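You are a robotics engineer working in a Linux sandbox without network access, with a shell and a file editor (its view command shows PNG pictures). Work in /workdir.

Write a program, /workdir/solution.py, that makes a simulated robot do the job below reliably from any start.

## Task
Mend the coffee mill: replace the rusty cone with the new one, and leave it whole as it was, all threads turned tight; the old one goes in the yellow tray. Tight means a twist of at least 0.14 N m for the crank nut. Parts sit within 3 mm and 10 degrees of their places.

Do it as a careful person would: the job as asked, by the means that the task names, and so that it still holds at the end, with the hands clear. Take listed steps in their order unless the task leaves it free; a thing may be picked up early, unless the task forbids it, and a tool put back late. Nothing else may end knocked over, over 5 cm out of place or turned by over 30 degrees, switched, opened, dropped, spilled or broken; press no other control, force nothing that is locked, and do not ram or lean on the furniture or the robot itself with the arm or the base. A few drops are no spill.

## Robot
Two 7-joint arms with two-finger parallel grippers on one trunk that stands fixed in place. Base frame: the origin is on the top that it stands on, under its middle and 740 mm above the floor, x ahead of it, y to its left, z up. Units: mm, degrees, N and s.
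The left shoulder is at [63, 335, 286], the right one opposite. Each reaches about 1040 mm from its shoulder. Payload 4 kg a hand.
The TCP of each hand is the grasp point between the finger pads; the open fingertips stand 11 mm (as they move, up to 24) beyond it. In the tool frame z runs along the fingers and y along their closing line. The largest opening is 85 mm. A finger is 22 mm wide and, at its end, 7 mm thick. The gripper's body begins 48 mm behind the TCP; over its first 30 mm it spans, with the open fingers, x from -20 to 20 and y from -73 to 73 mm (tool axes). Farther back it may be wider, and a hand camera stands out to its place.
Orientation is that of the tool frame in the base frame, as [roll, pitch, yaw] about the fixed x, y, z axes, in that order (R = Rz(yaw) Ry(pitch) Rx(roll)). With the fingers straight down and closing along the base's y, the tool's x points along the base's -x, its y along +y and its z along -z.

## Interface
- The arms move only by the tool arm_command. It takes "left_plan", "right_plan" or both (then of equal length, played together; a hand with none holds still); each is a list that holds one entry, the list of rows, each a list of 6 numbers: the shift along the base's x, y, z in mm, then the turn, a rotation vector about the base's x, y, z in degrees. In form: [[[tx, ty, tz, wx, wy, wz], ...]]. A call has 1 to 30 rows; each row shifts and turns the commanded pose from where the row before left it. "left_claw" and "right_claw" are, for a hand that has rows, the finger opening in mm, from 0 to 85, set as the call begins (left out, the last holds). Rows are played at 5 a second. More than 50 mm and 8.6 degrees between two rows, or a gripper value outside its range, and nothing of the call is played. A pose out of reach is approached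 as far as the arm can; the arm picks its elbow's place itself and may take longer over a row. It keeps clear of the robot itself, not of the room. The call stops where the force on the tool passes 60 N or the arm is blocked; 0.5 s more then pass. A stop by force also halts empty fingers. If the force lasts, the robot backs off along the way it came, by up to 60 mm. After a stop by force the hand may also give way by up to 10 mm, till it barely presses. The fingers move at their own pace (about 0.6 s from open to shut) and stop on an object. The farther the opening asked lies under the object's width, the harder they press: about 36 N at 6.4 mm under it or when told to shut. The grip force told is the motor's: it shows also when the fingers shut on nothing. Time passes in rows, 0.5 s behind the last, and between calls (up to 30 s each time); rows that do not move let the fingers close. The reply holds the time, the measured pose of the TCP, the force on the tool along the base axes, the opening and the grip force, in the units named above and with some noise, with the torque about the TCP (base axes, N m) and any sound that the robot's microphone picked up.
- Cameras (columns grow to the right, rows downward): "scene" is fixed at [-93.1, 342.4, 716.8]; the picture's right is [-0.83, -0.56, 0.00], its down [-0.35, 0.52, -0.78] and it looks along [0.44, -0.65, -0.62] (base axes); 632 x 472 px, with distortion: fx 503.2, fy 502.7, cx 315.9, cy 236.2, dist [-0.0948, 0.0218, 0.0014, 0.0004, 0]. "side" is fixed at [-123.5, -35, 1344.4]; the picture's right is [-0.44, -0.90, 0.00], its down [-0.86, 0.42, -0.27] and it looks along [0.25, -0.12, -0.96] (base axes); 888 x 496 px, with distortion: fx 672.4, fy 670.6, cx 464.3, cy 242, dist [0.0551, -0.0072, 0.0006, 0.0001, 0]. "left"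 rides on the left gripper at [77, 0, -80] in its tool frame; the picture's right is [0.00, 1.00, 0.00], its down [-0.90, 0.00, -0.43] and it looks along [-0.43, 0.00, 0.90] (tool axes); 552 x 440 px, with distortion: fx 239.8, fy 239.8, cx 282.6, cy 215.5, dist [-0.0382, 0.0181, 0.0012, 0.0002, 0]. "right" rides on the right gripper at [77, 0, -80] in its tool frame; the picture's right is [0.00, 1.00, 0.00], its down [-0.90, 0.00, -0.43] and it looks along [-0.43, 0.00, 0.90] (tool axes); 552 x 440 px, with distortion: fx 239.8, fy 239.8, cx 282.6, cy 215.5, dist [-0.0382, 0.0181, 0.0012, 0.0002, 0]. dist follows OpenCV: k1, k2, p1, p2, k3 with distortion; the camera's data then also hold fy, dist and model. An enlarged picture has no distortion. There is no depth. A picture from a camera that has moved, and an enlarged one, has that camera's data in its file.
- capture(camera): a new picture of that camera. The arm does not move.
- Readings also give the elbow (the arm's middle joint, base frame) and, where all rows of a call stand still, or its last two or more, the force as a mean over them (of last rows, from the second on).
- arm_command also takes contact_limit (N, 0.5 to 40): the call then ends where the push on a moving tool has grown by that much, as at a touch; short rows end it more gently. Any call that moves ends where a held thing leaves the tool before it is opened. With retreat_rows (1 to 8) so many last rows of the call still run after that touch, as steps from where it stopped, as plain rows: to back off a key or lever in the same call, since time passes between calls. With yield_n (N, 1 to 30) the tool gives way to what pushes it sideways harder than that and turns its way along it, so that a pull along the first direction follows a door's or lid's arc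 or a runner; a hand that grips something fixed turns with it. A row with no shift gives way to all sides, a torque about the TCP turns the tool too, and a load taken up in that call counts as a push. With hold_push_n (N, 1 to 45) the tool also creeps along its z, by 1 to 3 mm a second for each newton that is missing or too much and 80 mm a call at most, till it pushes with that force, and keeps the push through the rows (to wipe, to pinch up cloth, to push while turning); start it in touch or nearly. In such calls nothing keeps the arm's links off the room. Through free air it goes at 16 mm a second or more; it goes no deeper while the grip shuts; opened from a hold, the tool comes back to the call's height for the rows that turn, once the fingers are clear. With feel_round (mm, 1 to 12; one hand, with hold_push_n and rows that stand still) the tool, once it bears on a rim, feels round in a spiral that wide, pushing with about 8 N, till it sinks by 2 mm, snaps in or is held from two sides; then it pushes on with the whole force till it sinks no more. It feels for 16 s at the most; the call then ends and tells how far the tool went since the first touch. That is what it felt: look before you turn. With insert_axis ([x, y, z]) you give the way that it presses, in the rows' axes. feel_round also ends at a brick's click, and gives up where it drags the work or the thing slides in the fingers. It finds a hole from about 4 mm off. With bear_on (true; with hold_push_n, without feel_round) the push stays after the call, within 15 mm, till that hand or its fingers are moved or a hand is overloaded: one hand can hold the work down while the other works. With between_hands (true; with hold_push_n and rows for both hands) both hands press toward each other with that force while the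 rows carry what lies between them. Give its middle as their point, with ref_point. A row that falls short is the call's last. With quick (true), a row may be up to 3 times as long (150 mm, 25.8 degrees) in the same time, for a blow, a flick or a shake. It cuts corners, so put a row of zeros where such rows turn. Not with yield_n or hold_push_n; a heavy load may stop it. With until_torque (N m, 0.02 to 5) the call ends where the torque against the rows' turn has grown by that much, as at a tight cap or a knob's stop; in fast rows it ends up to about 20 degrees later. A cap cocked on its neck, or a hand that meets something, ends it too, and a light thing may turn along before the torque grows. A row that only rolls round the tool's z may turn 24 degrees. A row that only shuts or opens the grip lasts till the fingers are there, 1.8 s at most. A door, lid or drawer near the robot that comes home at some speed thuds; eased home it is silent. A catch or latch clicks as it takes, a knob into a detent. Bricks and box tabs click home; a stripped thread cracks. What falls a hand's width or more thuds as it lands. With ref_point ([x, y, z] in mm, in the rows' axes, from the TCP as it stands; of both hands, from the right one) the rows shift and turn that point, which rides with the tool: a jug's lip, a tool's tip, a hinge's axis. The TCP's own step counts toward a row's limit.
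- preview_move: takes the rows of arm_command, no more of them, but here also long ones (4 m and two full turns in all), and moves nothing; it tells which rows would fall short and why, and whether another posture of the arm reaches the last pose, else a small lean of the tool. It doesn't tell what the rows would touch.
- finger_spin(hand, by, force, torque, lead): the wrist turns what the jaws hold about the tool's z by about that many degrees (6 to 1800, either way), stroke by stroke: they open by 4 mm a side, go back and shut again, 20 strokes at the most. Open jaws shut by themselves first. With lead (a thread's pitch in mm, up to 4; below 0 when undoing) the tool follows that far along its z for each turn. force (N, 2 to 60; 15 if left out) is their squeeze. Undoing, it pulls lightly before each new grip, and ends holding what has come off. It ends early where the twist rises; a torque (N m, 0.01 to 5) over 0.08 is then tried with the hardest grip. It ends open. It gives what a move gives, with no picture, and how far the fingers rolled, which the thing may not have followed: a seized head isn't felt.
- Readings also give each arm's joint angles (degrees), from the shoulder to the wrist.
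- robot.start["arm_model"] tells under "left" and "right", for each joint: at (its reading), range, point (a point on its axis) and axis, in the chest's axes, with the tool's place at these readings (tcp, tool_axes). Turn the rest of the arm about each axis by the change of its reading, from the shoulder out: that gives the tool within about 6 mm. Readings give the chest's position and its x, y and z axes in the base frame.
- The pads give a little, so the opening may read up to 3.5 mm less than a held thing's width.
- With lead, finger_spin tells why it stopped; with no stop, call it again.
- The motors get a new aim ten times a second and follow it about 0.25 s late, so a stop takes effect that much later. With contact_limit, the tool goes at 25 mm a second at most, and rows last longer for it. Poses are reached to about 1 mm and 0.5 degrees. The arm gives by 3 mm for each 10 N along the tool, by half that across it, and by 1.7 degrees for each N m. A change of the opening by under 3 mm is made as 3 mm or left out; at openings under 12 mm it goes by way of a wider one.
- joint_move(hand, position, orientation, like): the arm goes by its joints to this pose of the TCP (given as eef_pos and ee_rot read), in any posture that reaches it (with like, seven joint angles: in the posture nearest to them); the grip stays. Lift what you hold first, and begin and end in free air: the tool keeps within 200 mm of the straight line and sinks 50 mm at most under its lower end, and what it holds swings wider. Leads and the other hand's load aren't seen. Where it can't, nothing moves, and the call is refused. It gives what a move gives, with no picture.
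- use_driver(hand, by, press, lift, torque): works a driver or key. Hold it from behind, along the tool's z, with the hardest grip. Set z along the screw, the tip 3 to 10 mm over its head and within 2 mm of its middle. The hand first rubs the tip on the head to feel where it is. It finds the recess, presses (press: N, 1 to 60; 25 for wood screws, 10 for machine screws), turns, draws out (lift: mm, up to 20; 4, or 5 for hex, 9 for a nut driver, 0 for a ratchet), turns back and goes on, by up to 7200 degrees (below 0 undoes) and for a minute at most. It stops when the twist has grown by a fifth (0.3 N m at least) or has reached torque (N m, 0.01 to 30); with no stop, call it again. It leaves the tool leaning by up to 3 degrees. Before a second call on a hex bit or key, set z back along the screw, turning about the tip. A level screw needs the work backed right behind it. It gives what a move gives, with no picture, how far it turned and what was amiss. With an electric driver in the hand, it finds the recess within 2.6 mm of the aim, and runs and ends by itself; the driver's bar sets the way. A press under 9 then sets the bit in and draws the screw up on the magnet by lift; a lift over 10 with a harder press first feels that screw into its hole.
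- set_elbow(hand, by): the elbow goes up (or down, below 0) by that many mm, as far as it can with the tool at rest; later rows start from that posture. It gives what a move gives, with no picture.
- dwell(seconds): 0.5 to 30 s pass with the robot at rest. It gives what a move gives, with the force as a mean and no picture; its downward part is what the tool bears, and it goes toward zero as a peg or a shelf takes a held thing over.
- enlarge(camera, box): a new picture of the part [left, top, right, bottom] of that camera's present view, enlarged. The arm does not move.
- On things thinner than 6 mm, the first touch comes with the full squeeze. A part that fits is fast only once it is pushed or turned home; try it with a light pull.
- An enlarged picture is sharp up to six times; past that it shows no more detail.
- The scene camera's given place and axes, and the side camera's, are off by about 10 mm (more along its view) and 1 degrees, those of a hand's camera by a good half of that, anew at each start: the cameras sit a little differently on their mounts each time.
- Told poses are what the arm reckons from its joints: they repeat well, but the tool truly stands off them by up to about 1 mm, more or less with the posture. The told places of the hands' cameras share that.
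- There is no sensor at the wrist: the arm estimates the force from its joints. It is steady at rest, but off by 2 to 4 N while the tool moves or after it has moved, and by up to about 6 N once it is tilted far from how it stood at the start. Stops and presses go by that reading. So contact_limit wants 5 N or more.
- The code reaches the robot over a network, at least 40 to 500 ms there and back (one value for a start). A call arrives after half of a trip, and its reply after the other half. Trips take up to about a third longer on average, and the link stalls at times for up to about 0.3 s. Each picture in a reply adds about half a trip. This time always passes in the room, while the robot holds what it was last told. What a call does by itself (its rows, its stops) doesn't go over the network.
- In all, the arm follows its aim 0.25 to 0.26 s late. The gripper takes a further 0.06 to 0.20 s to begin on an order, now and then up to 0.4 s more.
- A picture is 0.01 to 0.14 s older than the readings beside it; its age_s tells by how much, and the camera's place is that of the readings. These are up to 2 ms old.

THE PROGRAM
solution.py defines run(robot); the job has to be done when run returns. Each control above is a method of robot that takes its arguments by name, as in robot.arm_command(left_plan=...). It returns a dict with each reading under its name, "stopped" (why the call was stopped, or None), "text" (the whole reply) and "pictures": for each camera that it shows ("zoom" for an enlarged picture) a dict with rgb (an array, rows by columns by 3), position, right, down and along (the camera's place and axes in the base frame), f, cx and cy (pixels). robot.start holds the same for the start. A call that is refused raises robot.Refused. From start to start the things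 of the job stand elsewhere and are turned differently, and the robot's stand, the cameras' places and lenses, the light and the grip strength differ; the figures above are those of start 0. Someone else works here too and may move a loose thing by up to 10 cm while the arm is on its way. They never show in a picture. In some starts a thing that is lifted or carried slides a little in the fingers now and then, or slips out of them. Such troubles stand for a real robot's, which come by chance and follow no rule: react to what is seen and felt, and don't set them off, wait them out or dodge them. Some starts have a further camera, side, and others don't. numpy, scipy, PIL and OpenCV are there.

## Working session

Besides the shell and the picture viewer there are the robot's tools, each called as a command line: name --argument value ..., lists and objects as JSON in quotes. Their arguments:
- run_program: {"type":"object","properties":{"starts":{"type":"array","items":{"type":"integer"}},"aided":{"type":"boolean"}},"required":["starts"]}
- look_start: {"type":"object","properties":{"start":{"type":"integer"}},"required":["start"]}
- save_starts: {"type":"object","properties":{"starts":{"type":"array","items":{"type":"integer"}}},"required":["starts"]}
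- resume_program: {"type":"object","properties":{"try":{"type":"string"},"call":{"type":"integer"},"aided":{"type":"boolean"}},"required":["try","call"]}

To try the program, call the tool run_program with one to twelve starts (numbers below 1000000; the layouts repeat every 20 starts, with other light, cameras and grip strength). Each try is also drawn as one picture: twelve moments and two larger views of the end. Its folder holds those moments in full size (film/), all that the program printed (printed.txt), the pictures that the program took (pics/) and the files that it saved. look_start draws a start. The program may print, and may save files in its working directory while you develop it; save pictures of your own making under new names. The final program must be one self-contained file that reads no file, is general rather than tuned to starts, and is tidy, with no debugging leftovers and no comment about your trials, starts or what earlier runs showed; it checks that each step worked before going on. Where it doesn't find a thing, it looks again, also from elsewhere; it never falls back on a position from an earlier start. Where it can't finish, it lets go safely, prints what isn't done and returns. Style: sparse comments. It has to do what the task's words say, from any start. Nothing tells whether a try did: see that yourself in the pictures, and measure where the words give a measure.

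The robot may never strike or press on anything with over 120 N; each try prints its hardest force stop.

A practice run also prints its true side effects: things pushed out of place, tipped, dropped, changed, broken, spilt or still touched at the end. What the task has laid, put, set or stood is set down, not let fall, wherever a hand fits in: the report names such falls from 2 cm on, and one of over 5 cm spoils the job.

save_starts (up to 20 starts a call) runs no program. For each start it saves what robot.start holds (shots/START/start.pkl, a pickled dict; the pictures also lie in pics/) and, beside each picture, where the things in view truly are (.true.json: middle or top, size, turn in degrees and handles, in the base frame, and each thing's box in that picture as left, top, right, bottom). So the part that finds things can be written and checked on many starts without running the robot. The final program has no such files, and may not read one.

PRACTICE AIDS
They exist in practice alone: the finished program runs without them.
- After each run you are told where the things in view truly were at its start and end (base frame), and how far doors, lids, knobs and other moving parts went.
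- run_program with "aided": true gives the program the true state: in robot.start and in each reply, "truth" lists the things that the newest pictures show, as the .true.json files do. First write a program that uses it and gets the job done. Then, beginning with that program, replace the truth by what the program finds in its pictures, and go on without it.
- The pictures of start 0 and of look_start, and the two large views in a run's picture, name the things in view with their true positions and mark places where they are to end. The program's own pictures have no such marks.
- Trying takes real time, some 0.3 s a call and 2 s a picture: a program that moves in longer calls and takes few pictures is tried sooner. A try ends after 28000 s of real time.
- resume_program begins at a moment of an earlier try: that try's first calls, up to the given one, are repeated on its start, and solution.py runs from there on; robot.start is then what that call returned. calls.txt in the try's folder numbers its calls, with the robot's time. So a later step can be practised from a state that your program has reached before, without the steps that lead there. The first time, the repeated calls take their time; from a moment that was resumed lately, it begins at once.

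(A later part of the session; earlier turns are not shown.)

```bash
            self.set_on_mill(holder, T) if target == "mill" else self.set_down(holder, T, target)
        elif lost:
            self.hunt(lost)
            if lost in self.mounted and not lost.alike(lost.seat, lost.home, 3 + 5 * (lost is self.nut), 10):
                self.fallen[lost] = np.inf
        elif self.fallen:
            self.pick_up(list(self.fallen)[-1])
        elif self.mounted != self.whole[:len(self.mounted)]:
            self.take_off()
        elif not self.in_tray():
            self.take(self.rusty)
        elif self.due():
            self.take(self.due())
        elif not self.tight:
            self.tighten_nut()
        else:
            self.inspect()
            return True
        return False

    def progress(self):
        self.barred, self.troubles = [], 0

    def mend(self):
        self.survey()
        for _ in range(110):
            try:
                if self.step():
                    return
            except Dropped as drop:
                arm, part = drop.args
                print(f"Trouble: the {part.name} slipped out of the fingers.")
                part.lost, self.fallen[part] = True, np.inf
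                arm.grip(arm.grasp.opening)
                arm.play(paced([arm.aim, backed(arm.aim, 45)], 20))
            except Hindered as trouble:
                print(f"Trouble: {trouble}.")
                self.troubles += 1
            if self.troubles > 12:
                break
        raise Unfinished("too much went wrong")

    def undone(self):
        tasks = [] if self.studied and self.in_tray() else ["put the rusty cone in the tray"]
        tasks += [f"fit the {part.name}" for n, part in enumerate(self.whole, 1) if self.mounted[:n] != self.whole[:n]]
        return tasks + ["tighten the nut"] * (not self.tight)

    def withdraw(self):
        """Set down whatever is still held, and take the hands away."""
        for arm in self.arms:
            try:
                if arm.part:
                    poses, costs = self.free_spots(arm.part, release(arm.part, self.grasps(arm.part)[0][3], 0.1)[1])
                    costs = self.cost(arm, poses @ inverse(arm.held), arm.grasp.opening, self.around(), prior=costs)
                    self.set_down(arm, poses[costs.argmin()], "aside")
            except (Hindered, Dropped, ValueError):
                pass
            lower, arm.part = arm.part, None
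            if lower:
                arm.feel(shifted(arm.aim, -Z * arm.aim[2, 3]), 6)
            if arm.opening < NUT_OPENING - 5:
                arm.grip(arm.opening + 10)
            arm.play(paced([arm.aim, raised(backed(arm.aim, 40), 240)]))


def run(robot):
    job = Job(robot)
    try:
        job.mend()
        print("The mill is mended.")
    except (Unfinished, Hindered, robot.Refused) as trouble:
        print(f"Stopping, as {trouble}. Not done: {', '.join(job.undone()) or 'the last check'}.")
    job.withdraw()
''')
E
python - <<'E'
s=open('/workdir/hook.py').read()
s=s.replace("g=(0,0,arm.part.grip)","g=arm.grasp.middle").replace("f'q={r:.2f} shift'","f'ok={r} q={agreement([_V[0]],arm.part.shape,arm.pose@arm.held)[0]:.2f} shift'").replace("_keep(f'hold {r:.2f}'","_keep(f'hold {r}'")
s=s.replace("""_wrap(Job,'plan',lambda s,r,_,p,w:_log('plan',p.name,w,r[0].name,'tilt',round(180-lean(r[1])),r[2],_ps(r[3])))""",
"""_wrap(Job,'plan',lambda s,r,_,p:_log('plan',p.name,_ps(p.pose),r.arm.name,'mid',r.grasp.middle,'at',apply(inverse(r.grasp.way),r.grasp.middle).round(1),'w',r.grasp.width,r.grasp.opening,'picktilt',round(180-lean(p.pose@r.grasp.way)),r.target,_ps(r.pose),'puttilt',round(180-lean(r.pose@r.grasp.way))))
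def _add(s,r,_,sight,*a): _log('hunt',s.part.name,f'{r[0]:.2f}',_ps(r[1]),apply(r[1],s.part.shape.middle).round(1),_tru(s.part)); _REC[-1]['items']=[(s.part.name,r[1])]; _REC[-1]['tag']+=f' hunt {r[0]:.2f}'
_wrap(Hunt,'add',_add)
_ola=Job.look_again
def _la(s,arm,th):
    try: _ola(s,arm,th)
    finally:
        if th.views: _log('relook',th.name,np.round(agreement([_V[0]],th.shape,th.pose,s.screens(th,th.pose)),2),_ps(th.pose),_tru(th)); _keep('relook',_V[0],[(th.name,th.pose)])
Job.look_again=_la""")
open('/workdir/hook.py','w').write(s)
E
./mk.sh
cat > w1.py <<'E'
from v4 import *
res=pickle.load(open('hunt_res.pkl','rb'))
def setup(i):
    d=D[i]; e=d['views'][0]; p=P[d['part']]
    J.room=hunt(d).room; J.room.update()
    for n,T in e['world'].items(): P[n].pose=T if T is not None else standing(2000,0,0); P[n].views=[]
    for n,T in d['seats'].items(): P[n].seat=T
    J.crank.home=J.crank.seat; J.mounted=[P[n] for n in e['mounted']]; J.fallen={p:np.inf}; J.barred=[]
    J.arm=min(J.arms,key=lambda arm: abs(np.linalg.norm((J.mill.pose[:3,3]-arm.shoulder)[:2])-470))
    J.found(p,res[i],[1]); return p
def show(p):
    t0=time.time()
    try: r=J.plan(p)
    except Beyond: return 'BEYOND',None
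    g=r.grasp; end=p.ends[COMPASS.query(-r.pose[2,:3])[1]]
    gap=clearance(apply(p.pose@g.way,hand_points(g.opening,True)),J.around(p),10).min()
    return f"{r.arm.name[0]}{'*' if r.arm is J.arm else ''} mid{g.middle.astype(int).tolist()} at{(apply(inverse(g.way),g.middle)-Z*23).round()[[0,2]].astype(int).tolist()} w{g.width:.0f}+{g.opening-g.width:.0f} gap{gap:.1f} t{180-lean(p.pose@g.way):.0f}>{180-lean(r.pose@g.way):.0f} {r.target} l{lean(r.pose):.0f}>{np.degrees(np.arccos(-end[2])):.0f} z{apply(r.pose,p.hull)[:,2].min():.0f} {time.time()-t0:.0f}s",(r,end)
if __name__=='__main__':
  for i in (range(len(D)) if sys.argv[1]=='all' else map(int,sys.argv[1:])):
    p=setup(i); out=[]
    for k in range(5):
        s,r=show(p); out.append(s)
        if r is None:
            if not J.mounted: break
            top=J.mounted.pop(); top.pose=standing(2000,0,0); out[-1]='off '+top.name[-4:]; continue
        r,end=r
        if r.target!='aside' or end[2]<-0.99: break
        if p in J.mounted: J.mounted.remove(p)
        T=frame(r.pose[:3,3],turn(between(r.pose[:3,:3]@end,-Z))@r.pose[:3,:3]); T[2,3]-=apply(T,p.hull)[:,2].min(); p.pose=T
    print(i,p.name[-5:],D[i]['truth']['tilt'],'M' if p in J.mounted else '',' | '.join(out),flush=True)
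E
python v6.py all >/dev/null; python w1.py all
```

```text
1979 solution.py
Still running in the background as job /tmp/bash_jobs.1000/136cb02e3e7e (pid 4594).
```

```bash
sleep 20; cat /tmp/bash_jobs.1000/136cb02e3e7e/stdout /tmp/bash_jobs.1000/136cb02e3e7e/stderr | tail -40; top -bn1 | head -10 | tail -4
```

```text
1979 solution.py
  PID USER      PR  NI    VIRT    RES    SHR S  %CPU  %MEM     TIME+ COMMAND
 4606 agent     20   0 1106444 680216  51344 R  99.2  16.7  12:08.15 python3.13
    1 root      10 -10   65936  13656  10036 S   0.0   0.3   0:56.52 process_a+
    2 root      20   0       0      0      0 S   0.0   0.0   0:00.00 kthreadd
```

```bash
cat /tmp/bash_jobs.1000/136cb02e3e7e/stdout /tmp/bash_jobs.1000/136cb02e3e7e/stderr | tail -45; cat /tmp/bash_jobs.1000/136cb02e3e7e/rc; ps aux | grep python | head
```

```text
1979 solution.py
0 k nut 180  l* mid[0, 0, 10] at[0, -7] w26+16 gap4.1 t11>11 aside l159>161 z0 4s | l* mid[0, 0, 10] at[4, -6] w26+16 gap5.0 t23>33 aside l107>90 z0 2s | off rank | off  bar | off cone
1 crank 77  l* mid[0, 0, 6] at[0, -4] w12+15 gap10.0 t14>57 aside l38>3 z0 2s
2 e bar 90  l* mid[-28, 0, 5] at[0, -5] w12+15 gap10.0 t20>49 aside l47>0 z0 2s
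3  cone 106  l mid[0, 0, 27] at[4, -5] w18+14 gap5.5 t15>14 aside l106>105 z0 3s | r* mid[0, 0, 1] at[0, -8] w34+15 gap1.5 t35>33 aside l37>0 z-0 1s
4 k nut 122  off rank | off  bar | r* mid[0, 0, 10] at[-8, -6] w26+8 gap2.9 t2>18 aside l103>90 z-0 4s | l mid[0, 0, 10] at[4, -7] w26+16 gap10.0 t14>43 aside l57>39 z0 2s | r* mid[0, 0, 10] at[0, -3] w26+8 gap10.0 t22>30 aside l0>0 z0 3s
5 crank 77  r* mid[0, 0, 6] at[0, -2] w12+15 gap10.0 t22>58 aside l32>3 z-0 1s
6 e bar 15  r* mid[-40, 0, 3] at[4, -5] w18+15 gap4.1 t27>20 aside l0>0 z4 2s
7 k nut 128  off rank | off  bar | r* mid[0, 0, 10] at[-8, -4] w26+8 gap2.0 t5>25 aside l106>90 z0 4s | r* mid[0, 0, 10] at[0, -7] w26+16 gap10.0 t11>43 aside l57>39 z0 1s | r* mid[0, 0, 10] at[0, -7] w26+16 gap10.0 t22>32 aside l29>0 z0 1s
8 k nut 180  l* mid[0, 0, 10] at[0, -6] w26+16 gap6.4 t1>18 aside l162>161 z0 3s | l* mid[0, 0, 10] at[0, -7] w26+16 gap10.0 t11>43 aside l107>90 z0 2s | l* mid[0, 0, 10] at[0, -7] w26+16 gap10.0 t10>43 aside l57>39 z0 1s | l* mid[0, 0, 10] at[0, -7] w26+16 gap10.0 t5>40 aside l0>0 z1 1s
9 crank 9  l* mid[76, 0, 32] at[0, -7] w25+15 gap10.0 t13>10 aside l3>3 z-0 1s
10 e bar 90  l* mid[-28, 0, 5] at[0, -5] w12+15 gap10.0 t10>51 aside l41>0 z1 1s
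11  cone 64  l* mid[0, 0, 27] at[4, -4] w18+14 gap1.2 t16>24 tray l104>105 z4 4s
12 k nut 0 M r* mid[0, 0, 10] at[0, -7] w26+16 gap10.0 t0>0 aside l0>0 z0 0s
13 k nut 90  off  nut | off rank | off  bar | off cone | BEYOND
14 crank 6 M r* mid[0, 0, 9] at[0, -7] w18+15 gap3.5 t0>3 aside l3>3 z-0 0s
15 k nut 5  r* mid[0, 0, 10] at[-4, 1] w26+8 gap1.9 t3>0 aside l0>0 z0 4s
16 crank 77  r* mid[0, 0, 6] at[0, -4] w12+15 gap10.0 t12>60 aside l33>3 z3 0s
17 e bar 180  r* mid[40, 0, 3] at[-4, -7] w18+15 gap9.3 t0>48 aside l132>90 z1 1s | r* mid[-28, 0, 5] at[0, -5] w12+15 gap10.0 t10>41 aside l50>0 z5 1s
18  cone 0 M r* mid[0, 0, 27] at[0, -7] w18+14 gap9.0 t0>0 tray l0>0 z4 0s
19 k nut 123  off rank | off  bar | r* mid[0, 0, 10] at[-8, -6] w26+8 gap2.8 t2>18 aside l103>90 z0 4s | l mid[0, 0, 10] at[0, -7] w26+16 gap10.0 t30>60 aside l0>0 z3 1s
20 crank 77  l mid[0, 0, 6] at[8, -5] w12+15 gap4.2 t17>60 aside l34>3 z1 1s
21 k nut 180  l* mid[0, 0, 10] at[0, -6] w26+16 gap3.8 t9>11 aside l159>161 z0 4s | l* mid[0, 0, 10] at[4, -4] w26+16 gap10.0 t33>28 aside l103>90 z-0 2s | l* mid[0, 0, 10] at[4, -4] w26+8 gap5.5 t23>43 aside l57>39 z0 1s | l* mid[0, 0, 10] at[0, -7] w26+16 gap10.0 t5>40 aside l0>0 z1 1s
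22 crank 82  l* mid[0, 0, 6] at[0, -1] w12+15 gap8.3 t9>59 aside l32>3 z-0 1s
23  cone 0 M l* mid[0, 0, 27] at[0, -7] w18+14 gap8.6 t0>0 aside l0>0 z0 0s
24  cone 37  l* mid[0, 0, 27] at[0, -7] w18+14 gap6.7 t12>40 aside l0>0 z-0 6s
25 k nut 113  off rank | off  bar | l* mid[0, 0, 10] at[8, -7] w26+8 gap1.3 t15>61 aside l41>39 z11 3s | l* mid[0, 0, 10] at[0, -4] w26+16 gap10.0 t14>40 aside l0>0 z-0 2s
26 crank 163  l* mid[38, 0, 7] at[4, -7] w12+8 gap7.6 t3>37 aside l140>77 z-0 1s | l* mid[0, 0, 6] at[0, -5] w12+15 gap10.0 t13>60 aside l34>3 z-0 1s
27 e bar 180  l* mid[-40, 0, 3] at[0, -7] w18+15 gap9.0 t1>43 aside l137>90 z0 1s | l* mid[28, 0, 5] at[0, -5] w12+15 gap10.0 t10>41 aside l50>0 z5 1s
28  cone 0 M l* mid[0, 0, 27] at[0, -7] w18+14 gap9.2 t0>0 aside l0>0 z0 0s
29  cone 0 M l* mid[0, 0, 27] at[0, -7] w18+14 gap9.3 t0>0 aside l0>0 z0 0s
30 crank 77  r* mid[0, 0, 6] at[0, -2] w12+15 gap10.0 t18>57 aside l40>3 z0 0s
31  cone 0 M r* mid[0, 0, 27] at[0, -7] w18+14 gap8.8 t0>0 aside l0>0 z0 0s
32  cone 38  r* mid[0, 0, 27] at[0, -7] w18+14 gap9.3 t10>30 tray l0>0 z4 6s
33 k nut 13  off rank | r* mid[0, 0, 10] at[4, 1] w26+8 gap1.3 t14>0 aside l0>0 z0 4s
34 crank 77  r* mid[0, 0, 6] at[0, -4] w12+15 gap10.0 t14>60 aside l33>3 z3 0s
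35 e bar 0 M r* mid[0, 0, 8] at[0, -7] w18+15 gap10.0 t0>0 aside l0>0 z0 0s
0
agent     4894  0.0  0.0   4320  2676 ?        S    22:04   0:00 grep python
```

```bash
cd /workdir; ls; cat mk.sh; wc -l src/*.py; cat /tmp/bash_jobs.1000/136cb02e3e7e/stdout | tail -20
```

```text
dd.py
dev.py
drops_all.pkl
e1.py
e10.py
e2.py
e3.py
e4.py
e5.py
e6.py
e7.py
e8.py
e9.py
ed.py
g1.py
g2.py
g3.py
g4.py
g5.py
geo.py
hook.py
hook_drop.py
hunt_res.pkl
lib0.py
mk.sh
o1.txt
o2.txt
pics
pk.py
runs
rv.py
shots
showlog.py
solution.py
src
src_015
src_017
start0
t1.py
t2.py
t3.py
t4.py
t5.py
t6.py
t7.py
t8.py
tools.py
v1.py
v2.py
v3.py
v4.py
v5.py
v6.py
v6b.py
v7.py
v8.py
view
w1.py
#!/bin/bash
cd /workdir; cat src/*.py > solution.py; [ "$1" = final ] || cat hook.py >> solution.py; python -c "import ast;ast.parse(open('solution.py').read())" && wc -l solution.py
  233 src/a_geom.py
  161 src/b_models.py
  249 src/c_vision.py
  134 src/c_wfind.py
   93 src/d_room.py
   84 src/d_sgrasp.py
  214 src/e_arm.py
  743 src/f_job.py
 1911 total
16 crank 77  r* mid[0, 0, 6] at[0, -4] w12+15 gap10.0 t12>60 aside l33>3 z3 0s
17 e bar 180  r* mid[40, 0, 3] at[-4, -7] w18+15 gap9.3 t0>48 aside l132>90 z1 1s | r* mid[-28, 0, 5] at[0, -5] w12+15 gap10.0 t10>41 aside l50>0 z5 1s
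18  cone 0 M r* mid[0, 0, 27] at[0, -7] w18+14 gap9.0 t0>0 tray l0>0 z4 0s
19 k nut 123  off rank | off  bar | r* mid[0, 0, 10] at[-8, -6] w26+8 gap2.8 t2>18 aside l103>90 z0 4s | l mid[0, 0, 10] at[0, -7] w26+16 gap10.0 t30>60 aside l0>0 z3 1s
20 crank 77  l mid[0, 0, 6] at[8, -5] w12+15 gap4.2 t17>60 aside l34>3 z1 1s
21 k nut 180  l* mid[0, 0, 10] at[0, -6] w26+16 gap3.8 t9>11 aside l159>161 z0 4s | l* mid[0, 0, 10] at[4, -4] w26+16 gap10.0 t33>28 aside l103>90 z-0 2s | l* mid[0, 0, 10] at[4, -4] w26+8 gap5.5 t23>43 aside l57>39 z0 1s | l* mid[0, 0, 10] at[0, -7] w26+16 gap10.0 t5>40 aside l0>0 z1 1s
22 crank 82  l* mid[0, 0, 6] at[0, -1] w12+15 gap8.3 t9>59 aside l32>3 z-0 1s
23  cone 0 M l* mid[0, 0, 27] at[0, -7] w18+14 gap8.6 t0>0 aside l0>0 z0 0s
24  cone 37  l* mid[0, 0, 27] at[0, -7] w18+14 gap6.7 t12>40 aside l0>0 z-0 6s
25 k nut 113  off rank | off  bar | l* mid[0, 0, 10] at[8, -7] w26+8 gap1.3 t15>61 aside l41>39 z11 3s | l* mid[0, 0, 10] at[0, -4] w26+16 gap10.0 t14>40 aside l0>0 z-0 2s
26 crank 163  l* mid[38, 0, 7] at[4, -7] w12+8 gap7.6 t3>37 aside l140>77 z-0 1s | l* mid[0, 0, 6] at[0, -5] w12+15 gap10.0 t13>60 aside l34>3 z-0 1s
27 e bar 180  l* mid[-40, 0, 3] at[0, -7] w18+15 gap9.0 t1>43 aside l137>90 z0 1s | l* mid[28, 0, 5] at[0, -5] w12+15 gap10.0 t10>41 aside l50>0 z5 1s
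28  cone 0 M l* mid[0, 0, 27] at[0, -7] w18+14 gap9.2 t0>0 aside l0>0 z0 0s
29  cone 0 M l* mid[0, 0, 27] at[0, -7] w18+14 gap9.3 t0>0 aside l0>0 z0 0s
30 crank 77  r* mid[0, 0, 6] at[0, -2] w12+15 gap10.0 t18>57 aside l40>3 z0 0s
31  cone 0 M r* mid[0, 0, 27] at[0, -7] w18+14 gap8.8 t0>0 aside l0>0 z0 0s
32  cone 38  r* mid[0, 0, 27] at[0, -7] w18+14 gap9.3 t10>30 tray l0>0 z4 6s
33 k nut 13  off rank | r* mid[0, 0, 10] at[4, 1] w26+8 gap1.3 t14>0 aside l0>0 z0 4s
34 crank 77  r* mid[0, 0, 6] at[0, -4] w12+15 gap10.0 t14>60 aside l33>3 z3 0s
35 e bar 0 M r* mid[0, 0, 8] at[0, -7] w18+15 gap10.0 t0>0 aside l0>0 z0 0s
```

```bash
cd /workdir; cat src/a_geom.py src/b_models.py
```

```text
"""Mend the coffee mill: take it apart, swap the cone, and build it up again.

Things are found by fitting edge models of them to the hand cameras' pictures.
A pose is a 4 x 4 matrix. The tool's yaw is the way that its camera side points.
"""
from collections import namedtuple
from functools import lru_cache

import cv2
import numpy as np
from scipy import ndimage
from scipy.spatial import ConvexHull, cKDTree
from scipy.spatial.transform import Rotation

X, Y, Z = np.eye(3)


# ---------------------------------------------------------------- geometry

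def wrap(angle, period=360.0):
    return (angle + period / 2) % period - period / 2


def unit(v):
    return v / np.maximum(np.linalg.norm(v, axis=-1, keepdims=True), 1e-9)


def turn(vector):
    return Rotation.from_rotvec(vector, degrees=True).as_matrix()


def rotvec(R):
    return Rotation.from_matrix(R[:3, :3]).as_rotvec(degrees=True)


def frame(position=(0, 0, 0), R=np.eye(3)):
    T = np.eye(4)
    T[:3, :3], T[:3, 3] = R, position
    return T


def inverse(T):
    return frame(-T[:3, :3].T @ T[:3, 3], T[:3, :3].T)


def apply(T, points):
    return np.asarray(points, float) @ T[:3, :3].T + T[:3, 3]


def swept(poses, points):
    """The points at each of many poses."""
    return points @ poses[:, :3, :3].transpose(0, 2, 1) + poses[:, None, :3, 3]


def shifted(T, by):
    return frame(T[:3, 3] + by, T[:3, :3])


def standing(x=0.0, y=0.0, z=0.0, yaw=0.0):
    return frame((x, y, z), turn(Z * yaw))


def tool(position, yaw, tilt=0.0):
    """Fingers down, the camera towards `yaw`; a positive tilt points the fingers to the camera's side."""
    return frame(position, turn(Z * yaw) @ np.diag([1.0, -1.0, -1.0]) @ turn(Y * tilt))


def backed(T, by):
    return T @ frame((0, 0, -by))


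def raised(T, z):
    return shifted(T, Z * max(z - T[2, 3], 0))


def grid(*axes):
    return np.stack(np.meshgrid(*axes, indexing="ij"), -1).reshape(-1, len(axes)).astype(float)


def span(reach, step):
    return np.arange(-np.ceil(reach / step), np.ceil(reach / step) + 0.5) * step


def bearing(v):
    return float(np.degrees(np.arctan2(v[1], v[0])))


def heading(angle):
    return turn(Z * angle)[:, 0]


def sphere(n):
    z, a = np.linspace(1, -1, n), np.arange(n) * 2.39996
    return np.c_[np.sqrt(1 - z * z) * np.cos(a), np.sqrt(1 - z * z) * np.sin(a), z]


COMPASS = cKDTree(sphere(900))


def between(a, b):
    """The least turn from direction a to direction b, as a rotation vector."""
    axis = np.cross(a, b)
    return unit(axis) * np.degrees(np.arctan2(np.linalg.norm(axis), np.dot(a, b)))


def lean(T):
    return float(np.degrees(np.arccos(np.clip(T[2, 2], -1, 1))))


def apart(A, B):
    return float(np.linalg.norm(A[:3, 3] - B[:3, 3]))


def askew(A, B):
    return float(np.linalg.norm(rotvec(A @ inverse(B))))


def ring(radius, z, x=0.0, y=0.0, n=32):
    a = np.arange(n) * 2 * np.pi / n
    return np.c_[x + radius * np.cos(a), y + radius * np.sin(a), np.full(n, float(z))]


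def square(half_x, half_y, z, x=0.0, y=0.0):
    return np.array([[x + i * half_x, y + j * half_y, z] for i, j in ((1, 1), (-1, 1), (-1, -1), (1, -1))], float)


def block(half_x, half_y, z0, z1, x=0.0, y=0.0):
    return np.vstack([square(half_x, half_y, z0, x, y), square(half_x, half_y, z1, x, y)])


def lathe(profile, x=0.0, y=0.0, n=32):
    return np.vstack([ring(r, z, x, y, n) for r, z in profile])


class Shape:
    """Convex solids (smooth ones show only their outline) and closed marks on upper or lower faces."""

    def __init__(self, solids=(), smooth=(), marks=(), under=(), blind=()):
        self.pieces = solids, smooth, marks, under, blind
        corners, edges, self.planes, self.boxes = [], [], [], []
        count = 0
        for points, kind in [(p, 2) for p in solids] + [(p, 1) for p in smooth] + [(p, 0) for p in blind]:
            hull = ConvexHull(points)
            self.planes.append(np.unique(hull.equations.round(4), axis=0))
            self.boxes.append((hull.min_bound, hull.max_bound))
            for i, (simplex, others) in enumerate(zip(hull.simplices, hull.neighbors)):
                for k, j in enumerate(others):
                    m, n = hull.equations[i, :3], hull.equations[j, :3]
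                    if kind and j > i and m @ n < 0.99999:
                        edges.append([*(np.delete(simplex, k) + count), *m, *n, kind == 2 and m @ n < 0.8])
            corners.append(points)
            count += len(points)
        self.bulk = np.vstack(corners) if corners else np.zeros((0, 3))
        for points, normal in [(p, Z) for p in marks] + [(p, -Z) for p in under]:
            n = len(points)
            edges += [[count + i, count + (i + 1) % n, *normal, *normal, True] for i in range(n)]
            corners.append(points)
            count += n
        edges = np.array(edges, float).reshape(-1, 9)
        self.corners = np.vstack(corners)
        self.ends = edges[:, :2].astype(int)
        self.normals = edges[:, 2:5], edges[:, 5:8]
        self.sharp = edges[:, 8] > 0
        low, high = self.corners.min(0), self.corners.max(0)
        self.middle, self.radius = (low + high) / 2, np.linalg.norm(high - low) / 2

    def outline(self, eye, step):
        """Points, about `step` mm apart, of the edges that face the eye, with the edges' directions."""
        a, b = self.corners[self.ends[:, 0]], self.corners[self.ends[:, 1]]
        one, two = (((eye - a) * n).sum(1) > 0 for n in self.normals)
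        shown = np.flatnonzero((one != two) | (self.sharp & one & two))
        length = np.linalg.norm(b[shown] - a[shown], axis=1)
        end = np.cumsum(length)
        at = np.arange(step / 2, end[-1] if len(end) else 0, step)
        i = np.searchsorted(end, at)
        edge, part = shown[i], 1 - (end[i] - at) / length[i]
        along = b[edge] - a[edge]
        return a[edge] + part[:, None] * along, unit(along), edge, part

    def first_hit(self, eye, rays, margin=0.0):
        """The multiple of each ray at which it meets the shape."""
        first = np.full(len(rays), np.inf)
        for planes in self.planes:
            slope = rays @ planes[:, :3].T
            t = (margin - planes[:, :3] @ eye - planes[:, 3]) / np.where(np.abs(slope) < 1e-9, 1e-9, slope)
            enter = np.where(slope < 0, t, 0).max(1, initial=0)
            first = np.minimum(first, np.where(enter < np.where(slope >= 0, t, np.inf).min(1), enter, np.inf))
        return first

    def hides(self, points, eye, margin=-0.2):
        return self.first_hit(eye, points - eye, margin) < 1

    def gap(self, points, most):
        """About how far each point lies outside the shape, up to `most`."""
        gap = np.full(len(points), float(most))
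        for planes, (low, high) in zip(self.planes, self.boxes):
            near = np.flatnonzero(((points > low - most) & (points < high + most)).all(1))
            gap[near] = np.minimum(gap[near], (points[near] @ planes[:, :3].T + planes[:, 3]).max(1))
        return gap


def clearance(points, known, most):
    """How far each point lies outside all the known (shape, pose) pairs, up to `most`."""
    flat = points.reshape(-1, 3)
    gap = np.full(len(flat), float(most))
    for shape, T in known:
        away = flat - apply(T, shape.middle)
        close = np.flatnonzero(np.einsum("ij,ij->i", away, away) < (shape.radius + most) ** 2)
        gap[close] = np.minimum(gap[close], shape.gap(apply(inverse(T), flat[close]), most))
    return gap.reshape(points.shape[:-1])


def pieces(shape, T=np.eye(4)):
    solids, smooth, _, _, blind = shape.pieces
    return [apply(T, points) for points in [*solids, *smooth, *blind]]


def speckle(solids, step):
    """Points about `step` mm apart that stand for these convex solids."""
    points = []
    for corners in solids:
        for a, b, c in corners[ConvexHull(corners).simplices]:
            n = int(max(np.linalg.norm(b - a), np.linalg.norm(c - a), np.linalg.norm(c - b)) / step) + 1
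            parts = grid(np.arange(n + 1), np.arange(n + 1)) / n
            points.append(a + parts[parts.sum(1) < 1.001] @ [b - a, c - a])
    points = np.vstack(points)
    points = points[np.argsort(-np.linalg.norm(points - points.mean(0), axis=1))]
    return points[np.unique((points / step).round(), axis=0, return_index=True)[1]]


def joined(*items):
    """One shape from upright (shape, pose) pairs."""
    return Shape(*([apply(T, piece) for shape, T in items for piece in shape.pieces[kind]] for kind in range(5)))


# ---------------------------------------------------------------- the things, in mm

def lobed(outer, inner, z, lobes):
    points = ring(1, z, n=8 * lobes)
    points[:, :2] *= (inner + (outer - inner) * np.cos(np.arange(8 * lobes) * np.pi / 8) ** 2)[:, None]
    return points


def rounded(half_x, half_y, radius, z):
    return np.vstack([ring(radius, z, x, y, 16)[np.arange(4 * k, 4 * k + 5) % 16]
                      for k, (x, y, _) in enumerate(square(half_x - radius, half_y - radius, 0))])


SIDES = (1, -1)
RIM, SHAFT_TOP, PIN_X, KNOB_X, TRAY_FLOOR = 84.0, 125.0, 58.4, 76.3, 4.0
NUT_TIGHT, NUT_LOOSE, NUT_OPENING, PITCH, TIGHT = 114.3, 121.0, 39, 1.0, 0.14

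MILL = Shape(
    [block(65, 65, 0, 6.5), block(57.3, 57.3, 43, 50.5)]
    + [block(7.6, 8.7, 76.5, RIM, k * 58.7) for k in SIDES]
    + [lathe([(3, RIM), (3, 93.3), (2.3, 94.5)], k * PIN_X, n=16) for k in SIDES],
    marks=[ring(51.4, RIM, n=64), ring(47.4, RIM, n=64)],
    blind=[block(52, 52, 6.5, 43)]
    + [np.array([heading(a + b) * r + Z * z for b in (0, 22.5) for r, z in ((19.2, 50), (22, 50), (48.4, 83.5), (51, 83.5))])
       for a in np.arange(16) * 22.5])
SHAFT = Shape([lathe([(4, 50), (4, 102.2)], n=16), block(2.95, 2.95, 102.2, 112.7),
               lathe([(3, 112.7), (3, 123.5), (2, SHAFT_TOP)], n=16)])
CONE = Shape(
    [lathe([(8.9, 14.5), (8.9, 33)])],
    smooth=[np.vstack([lobed(r, 0.87 * r, z, 9) for r, z in ((18, 0), (17.5, 3.5), (15.2, 9), (11.5, 13.2), (9, 14.5))])],
    marks=[ring(4.55, 33), lobed(18, 15.7, 1.4, 9)], under=[ring(4.55, 0), lobed(18, 15.7, 0, 9)])
BAR = Shape(
    [block(67, 9, 0, 6.2), lathe([(8.9, 6.2), (8.9, 17.8)])] + [block(18.4, 6.9, 6.2, 11.6, k * 29.4) for k in SIDES],
    marks=[ring(4.75, 17.8)] + [ring(3.6, 6.2, k * PIN_X) for k in SIDES],
    under=[ring(4.75, 0)] + [ring(3.6, 0, k * PIN_X) for k in SIDES])
CRANK = Shape(
    [block(9, 9, 0, 12), block(38.2, 5.9, 4, 10, 46.5)],
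    smooth=[lathe([(5.5, 19), (11.6, 27), (12.4, 31), (12.2, 35), (11, 38), (7, 39.8)], KNOB_X, n=24),
            lathe([(4.8, 10), (4.8, 19)], KNOB_X, n=16)],
    marks=[square(4.1, 4.1, 12)], under=[square(4.1, 4.1, 0)])
NUT = Shape(
    [lathe([(13, 4.8), (13, 15.8)])],
    smooth=[lathe([(8.9, 15.8), (7.4, 18), (5.2, 19.8), (2, 20.9)], n=24), lathe([(7, 0), (7, 4.8)], n=24)],
    marks=[ring(9, 15.9)], under=[ring(3.2, 0)])
TRAY = Shape([np.vstack([rounded(49.8, 42.4, 8, z) for z in (0, 22)])], marks=[rounded(47.3, 39.9, 6, 22)])
TRAY_WALLS = Shape(blind=[block(48, 41, 0, 2)] + [block(1.3, 42, 0, 22, k * 48.5) for k in SIDES]
                   + [block(49, 1.3, 0, 22, 0, k * 41.1) for k in SIDES])


# Boxes that the pads can take: middle, half sizes, closing axis, and how poor a hold it is. The first is the plain one.
PINCHES = {
    CONE: [((0, 0, 27), (0, 8.75, 6), 1, 0), ((0, 0, 1.5), (0, 17.2, 1.5), 1, 14)],
    NUT: [((0, 0, 10.5), (0, 13.25, 5), 1, 0)],
    BAR: [((0, 0, 8.6), (0, 9, 8.6), 1, 0), ((0, 0, 8.9), (7, 7, 8.9), 2, 3)]
    + [((k * 40, 0, 3.1), (10, 9, 3.1), 1, 6) for k in SIDES] + [((k * 28, 0, 5.8), (10, 6.9, 5.8), 2, 4) for k in SIDES],
    CRANK: [((0, 0, 9), (9, 9, 3), 1, 0), ((0, 0, 5), (9, 9, 5), 1, 3), ((0, 0, 6), (8, 8, 6), 2, 3),
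            ((38, 0, 7), (10, 5.9, 3), 1, 5), ((KNOB_X, 0, 32), (12.4, 0, 3), 0, 10), ((KNOB_X, 0, 32), (0, 12.4, 3), 1, 10)]}


class Thing:
    """A loose thing. `colour` bounds the layers of a View at the points `tinted`, against the table's."""

    def __init__(self, name, shape, period, tinted, colour, body=None):
        self.name, self.shape, self.body, self.period = name, shape, body or shape, period
        self.round = period < 180
        self.tinted, self.colour = tinted, np.array(colour, float).T
        self.pose, self.views, self.lost = None, [], False

    def alike(self, A, B, shift=10, angle=25):
        """Whether two poses are nearly the same, for all that the thing's shape can tell."""
        spin = 0 if self.round else wrap(bearing((inverse(A) @ B)[:, 0]), self.period)
        return (np.linalg.norm(apply(A, self.shape.middle) - apply(B, self.shape.middle)) < shift
                and lean(inverse(A) @ B) < angle and abs(spin) < angle)


def toppling(hull, weight):
    """For each direction of the compass that may point down, the one that does once the thing has come to rest."""
    solid, share = ConvexHull(hull), np.linspace(0, 1, 30)[:, None, None, None]
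    faces = solid.equations[:, :3]
    edges = unit(faces[:, None] * (1 - share) + faces[solid.neighbors] * share).reshape(-1, 3)
    downs = np.vstack([COMPASS.data, edges[np.unique((edges * 40).round(), axis=0, return_index=True)[1]]])
    height = ((hull - weight) @ downs.T).max(0)
    lowest = np.array([near[height[near].argmin()] for near in cKDTree(downs).query_ball_point(downs, 0.14)])
    for _ in range(6):
        lowest = lowest[lowest]
    return downs[lowest[:COMPASS.n]]


class Part(Thing):
    """A part of the mill. `home` is its proper pose on the mill, `seat` its present one, `weight` its centre of mass."""

    def __init__(self, name, shape, period, tinted, colour, home, weight):
        super().__init__(name, shape, period, tinted, colour)
        self.home = self.seat = home
        self.points = speckle(pieces(shape), 7)
        self.hull, self.weight = shape.bulk[ConvexHull(shape.bulk).vertices], np.array(weight, float)
        self.ends = toppling(self.hull, self.weight)
        self.rest = self.lying(self.ends[-1])
        self.rests = [self.lying(down) for down in self.ends[::9]] + [self.rest] * 30
        self.misses = 0

    def lying(self, down):
        """The pose on the table in which that direction of the part points down."""
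        R = turn(between(down, -Z)) if down[2] < 0.999 else turn(180 * X)
        return frame(-Z * (self.hull @ R[2]).min(), R)


def yaws(thing, step):
    return np.linspace(0, thing.period, int(np.ceil(thing.period / step)), endpoint=False) if thing.period else [0.0]


CAMERA = frame((77, 0, -80), turn(-Y * 25.5) @ turn(Z * 90))


def fingertip(opening):
    """How far the fingers reach beyond the TCP."""
    return np.sqrt(57.15 ** 2 - (opening / 2 - 7) ** 2) - 34


def pads(opening):
    tip, face = fingertip(opening), 0.5085 * opening
    rubber = [(11.1, tip - 36.3)] + [(6.9 + 4.2 * np.cos(a), tip - 4.2 + 4.2 * np.sin(a)) for a in np.arange(4) * np.pi / 6]
    return Shape([block(11.1, 2.6, tip - 37, tip - 2.6, 0, k * (face + 4.1)) for k in SIDES],
                 smooth=[np.array([(j * x, k * (face + y), z) for x, z in rubber for j in SIDES for y in (0, 1.5)])
                         for k in SIDES],
                 blind=[block(13, 8, tip - 67, tip - 37.5, 0, k * (face + 12)) for k in SIDES])


@lru_cache(maxsize=None)
def gripper(opening):
    """The room that the fingers and the palm take up, in the tool's frame."""
    tip, face = fingertip(opening), opening / 2
    links = [(11.3, [(face, tip), (face + 7.3, tip), (face + 13.5, tip - 9), (face + 15, tip - 37), (face, tip - 37)]),
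             (14, [(face + 2, tip - 38), (face + 14, tip - 33), (face + 32, tip - 52), (face + 24, tip - 64)]),
             (20, [(face + 1, tip - 40), (face + 13, tip - 38), (face + 15, tip - 48), (21, -90), (6, -84)]),
             (15, [(face + 18, tip - 52), (face + 32, tip - 46), (63 + 0.15 * opening, -72), (45, -92)])]
    return Shape(blind=[np.array([(j * x, k * y, z) for y, z in side for j in SIDES]) for x, side in links for k in SIDES]
                 + [block(24, 20, -79, -48), lathe([(34, -56), (39, -79)], n=12)])


@lru_cache(maxsize=None)
def finger_points(opening, step):
    """Points of the fingers, which grow a little longer as they shut."""
    tip, face = fingertip(max(opening - 15, 14)), opening / 2
    outline = [(7.3, 0, 0), (7.3, 3, 0), (11.2, 0, 3.6), (11.2, 7.3, 3), (7.3, 7.3, 1.5), (11.2, 13.5, 10),
               (11.2, 15, 37), (11.2, 0, 37)]
    corners = [np.array([(j * x, k * (face + y), tip - z) for x, y, z in outline for j in SIDES]) for k in SIDES]
    return np.vstack([*corners, speckle(corners, step)])


@lru_cache(maxsize=None)
def palm_points(opening, step):
    """Points of the rest of the hand, with its camera and wrist."""
    near = pieces(gripper(opening))[2:] + [block(26, 46, -112, -68, 70)]
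    return np.vstack([speckle(near, step), speckle([lathe([(45, -80), (48, -350)], n=10)], 20)])


def hand_points(opening, fine=False):
    return np.vstack([finger_points(opening, 3 if fine else 7), palm_points(opening, 7 if fine else 20)])
```

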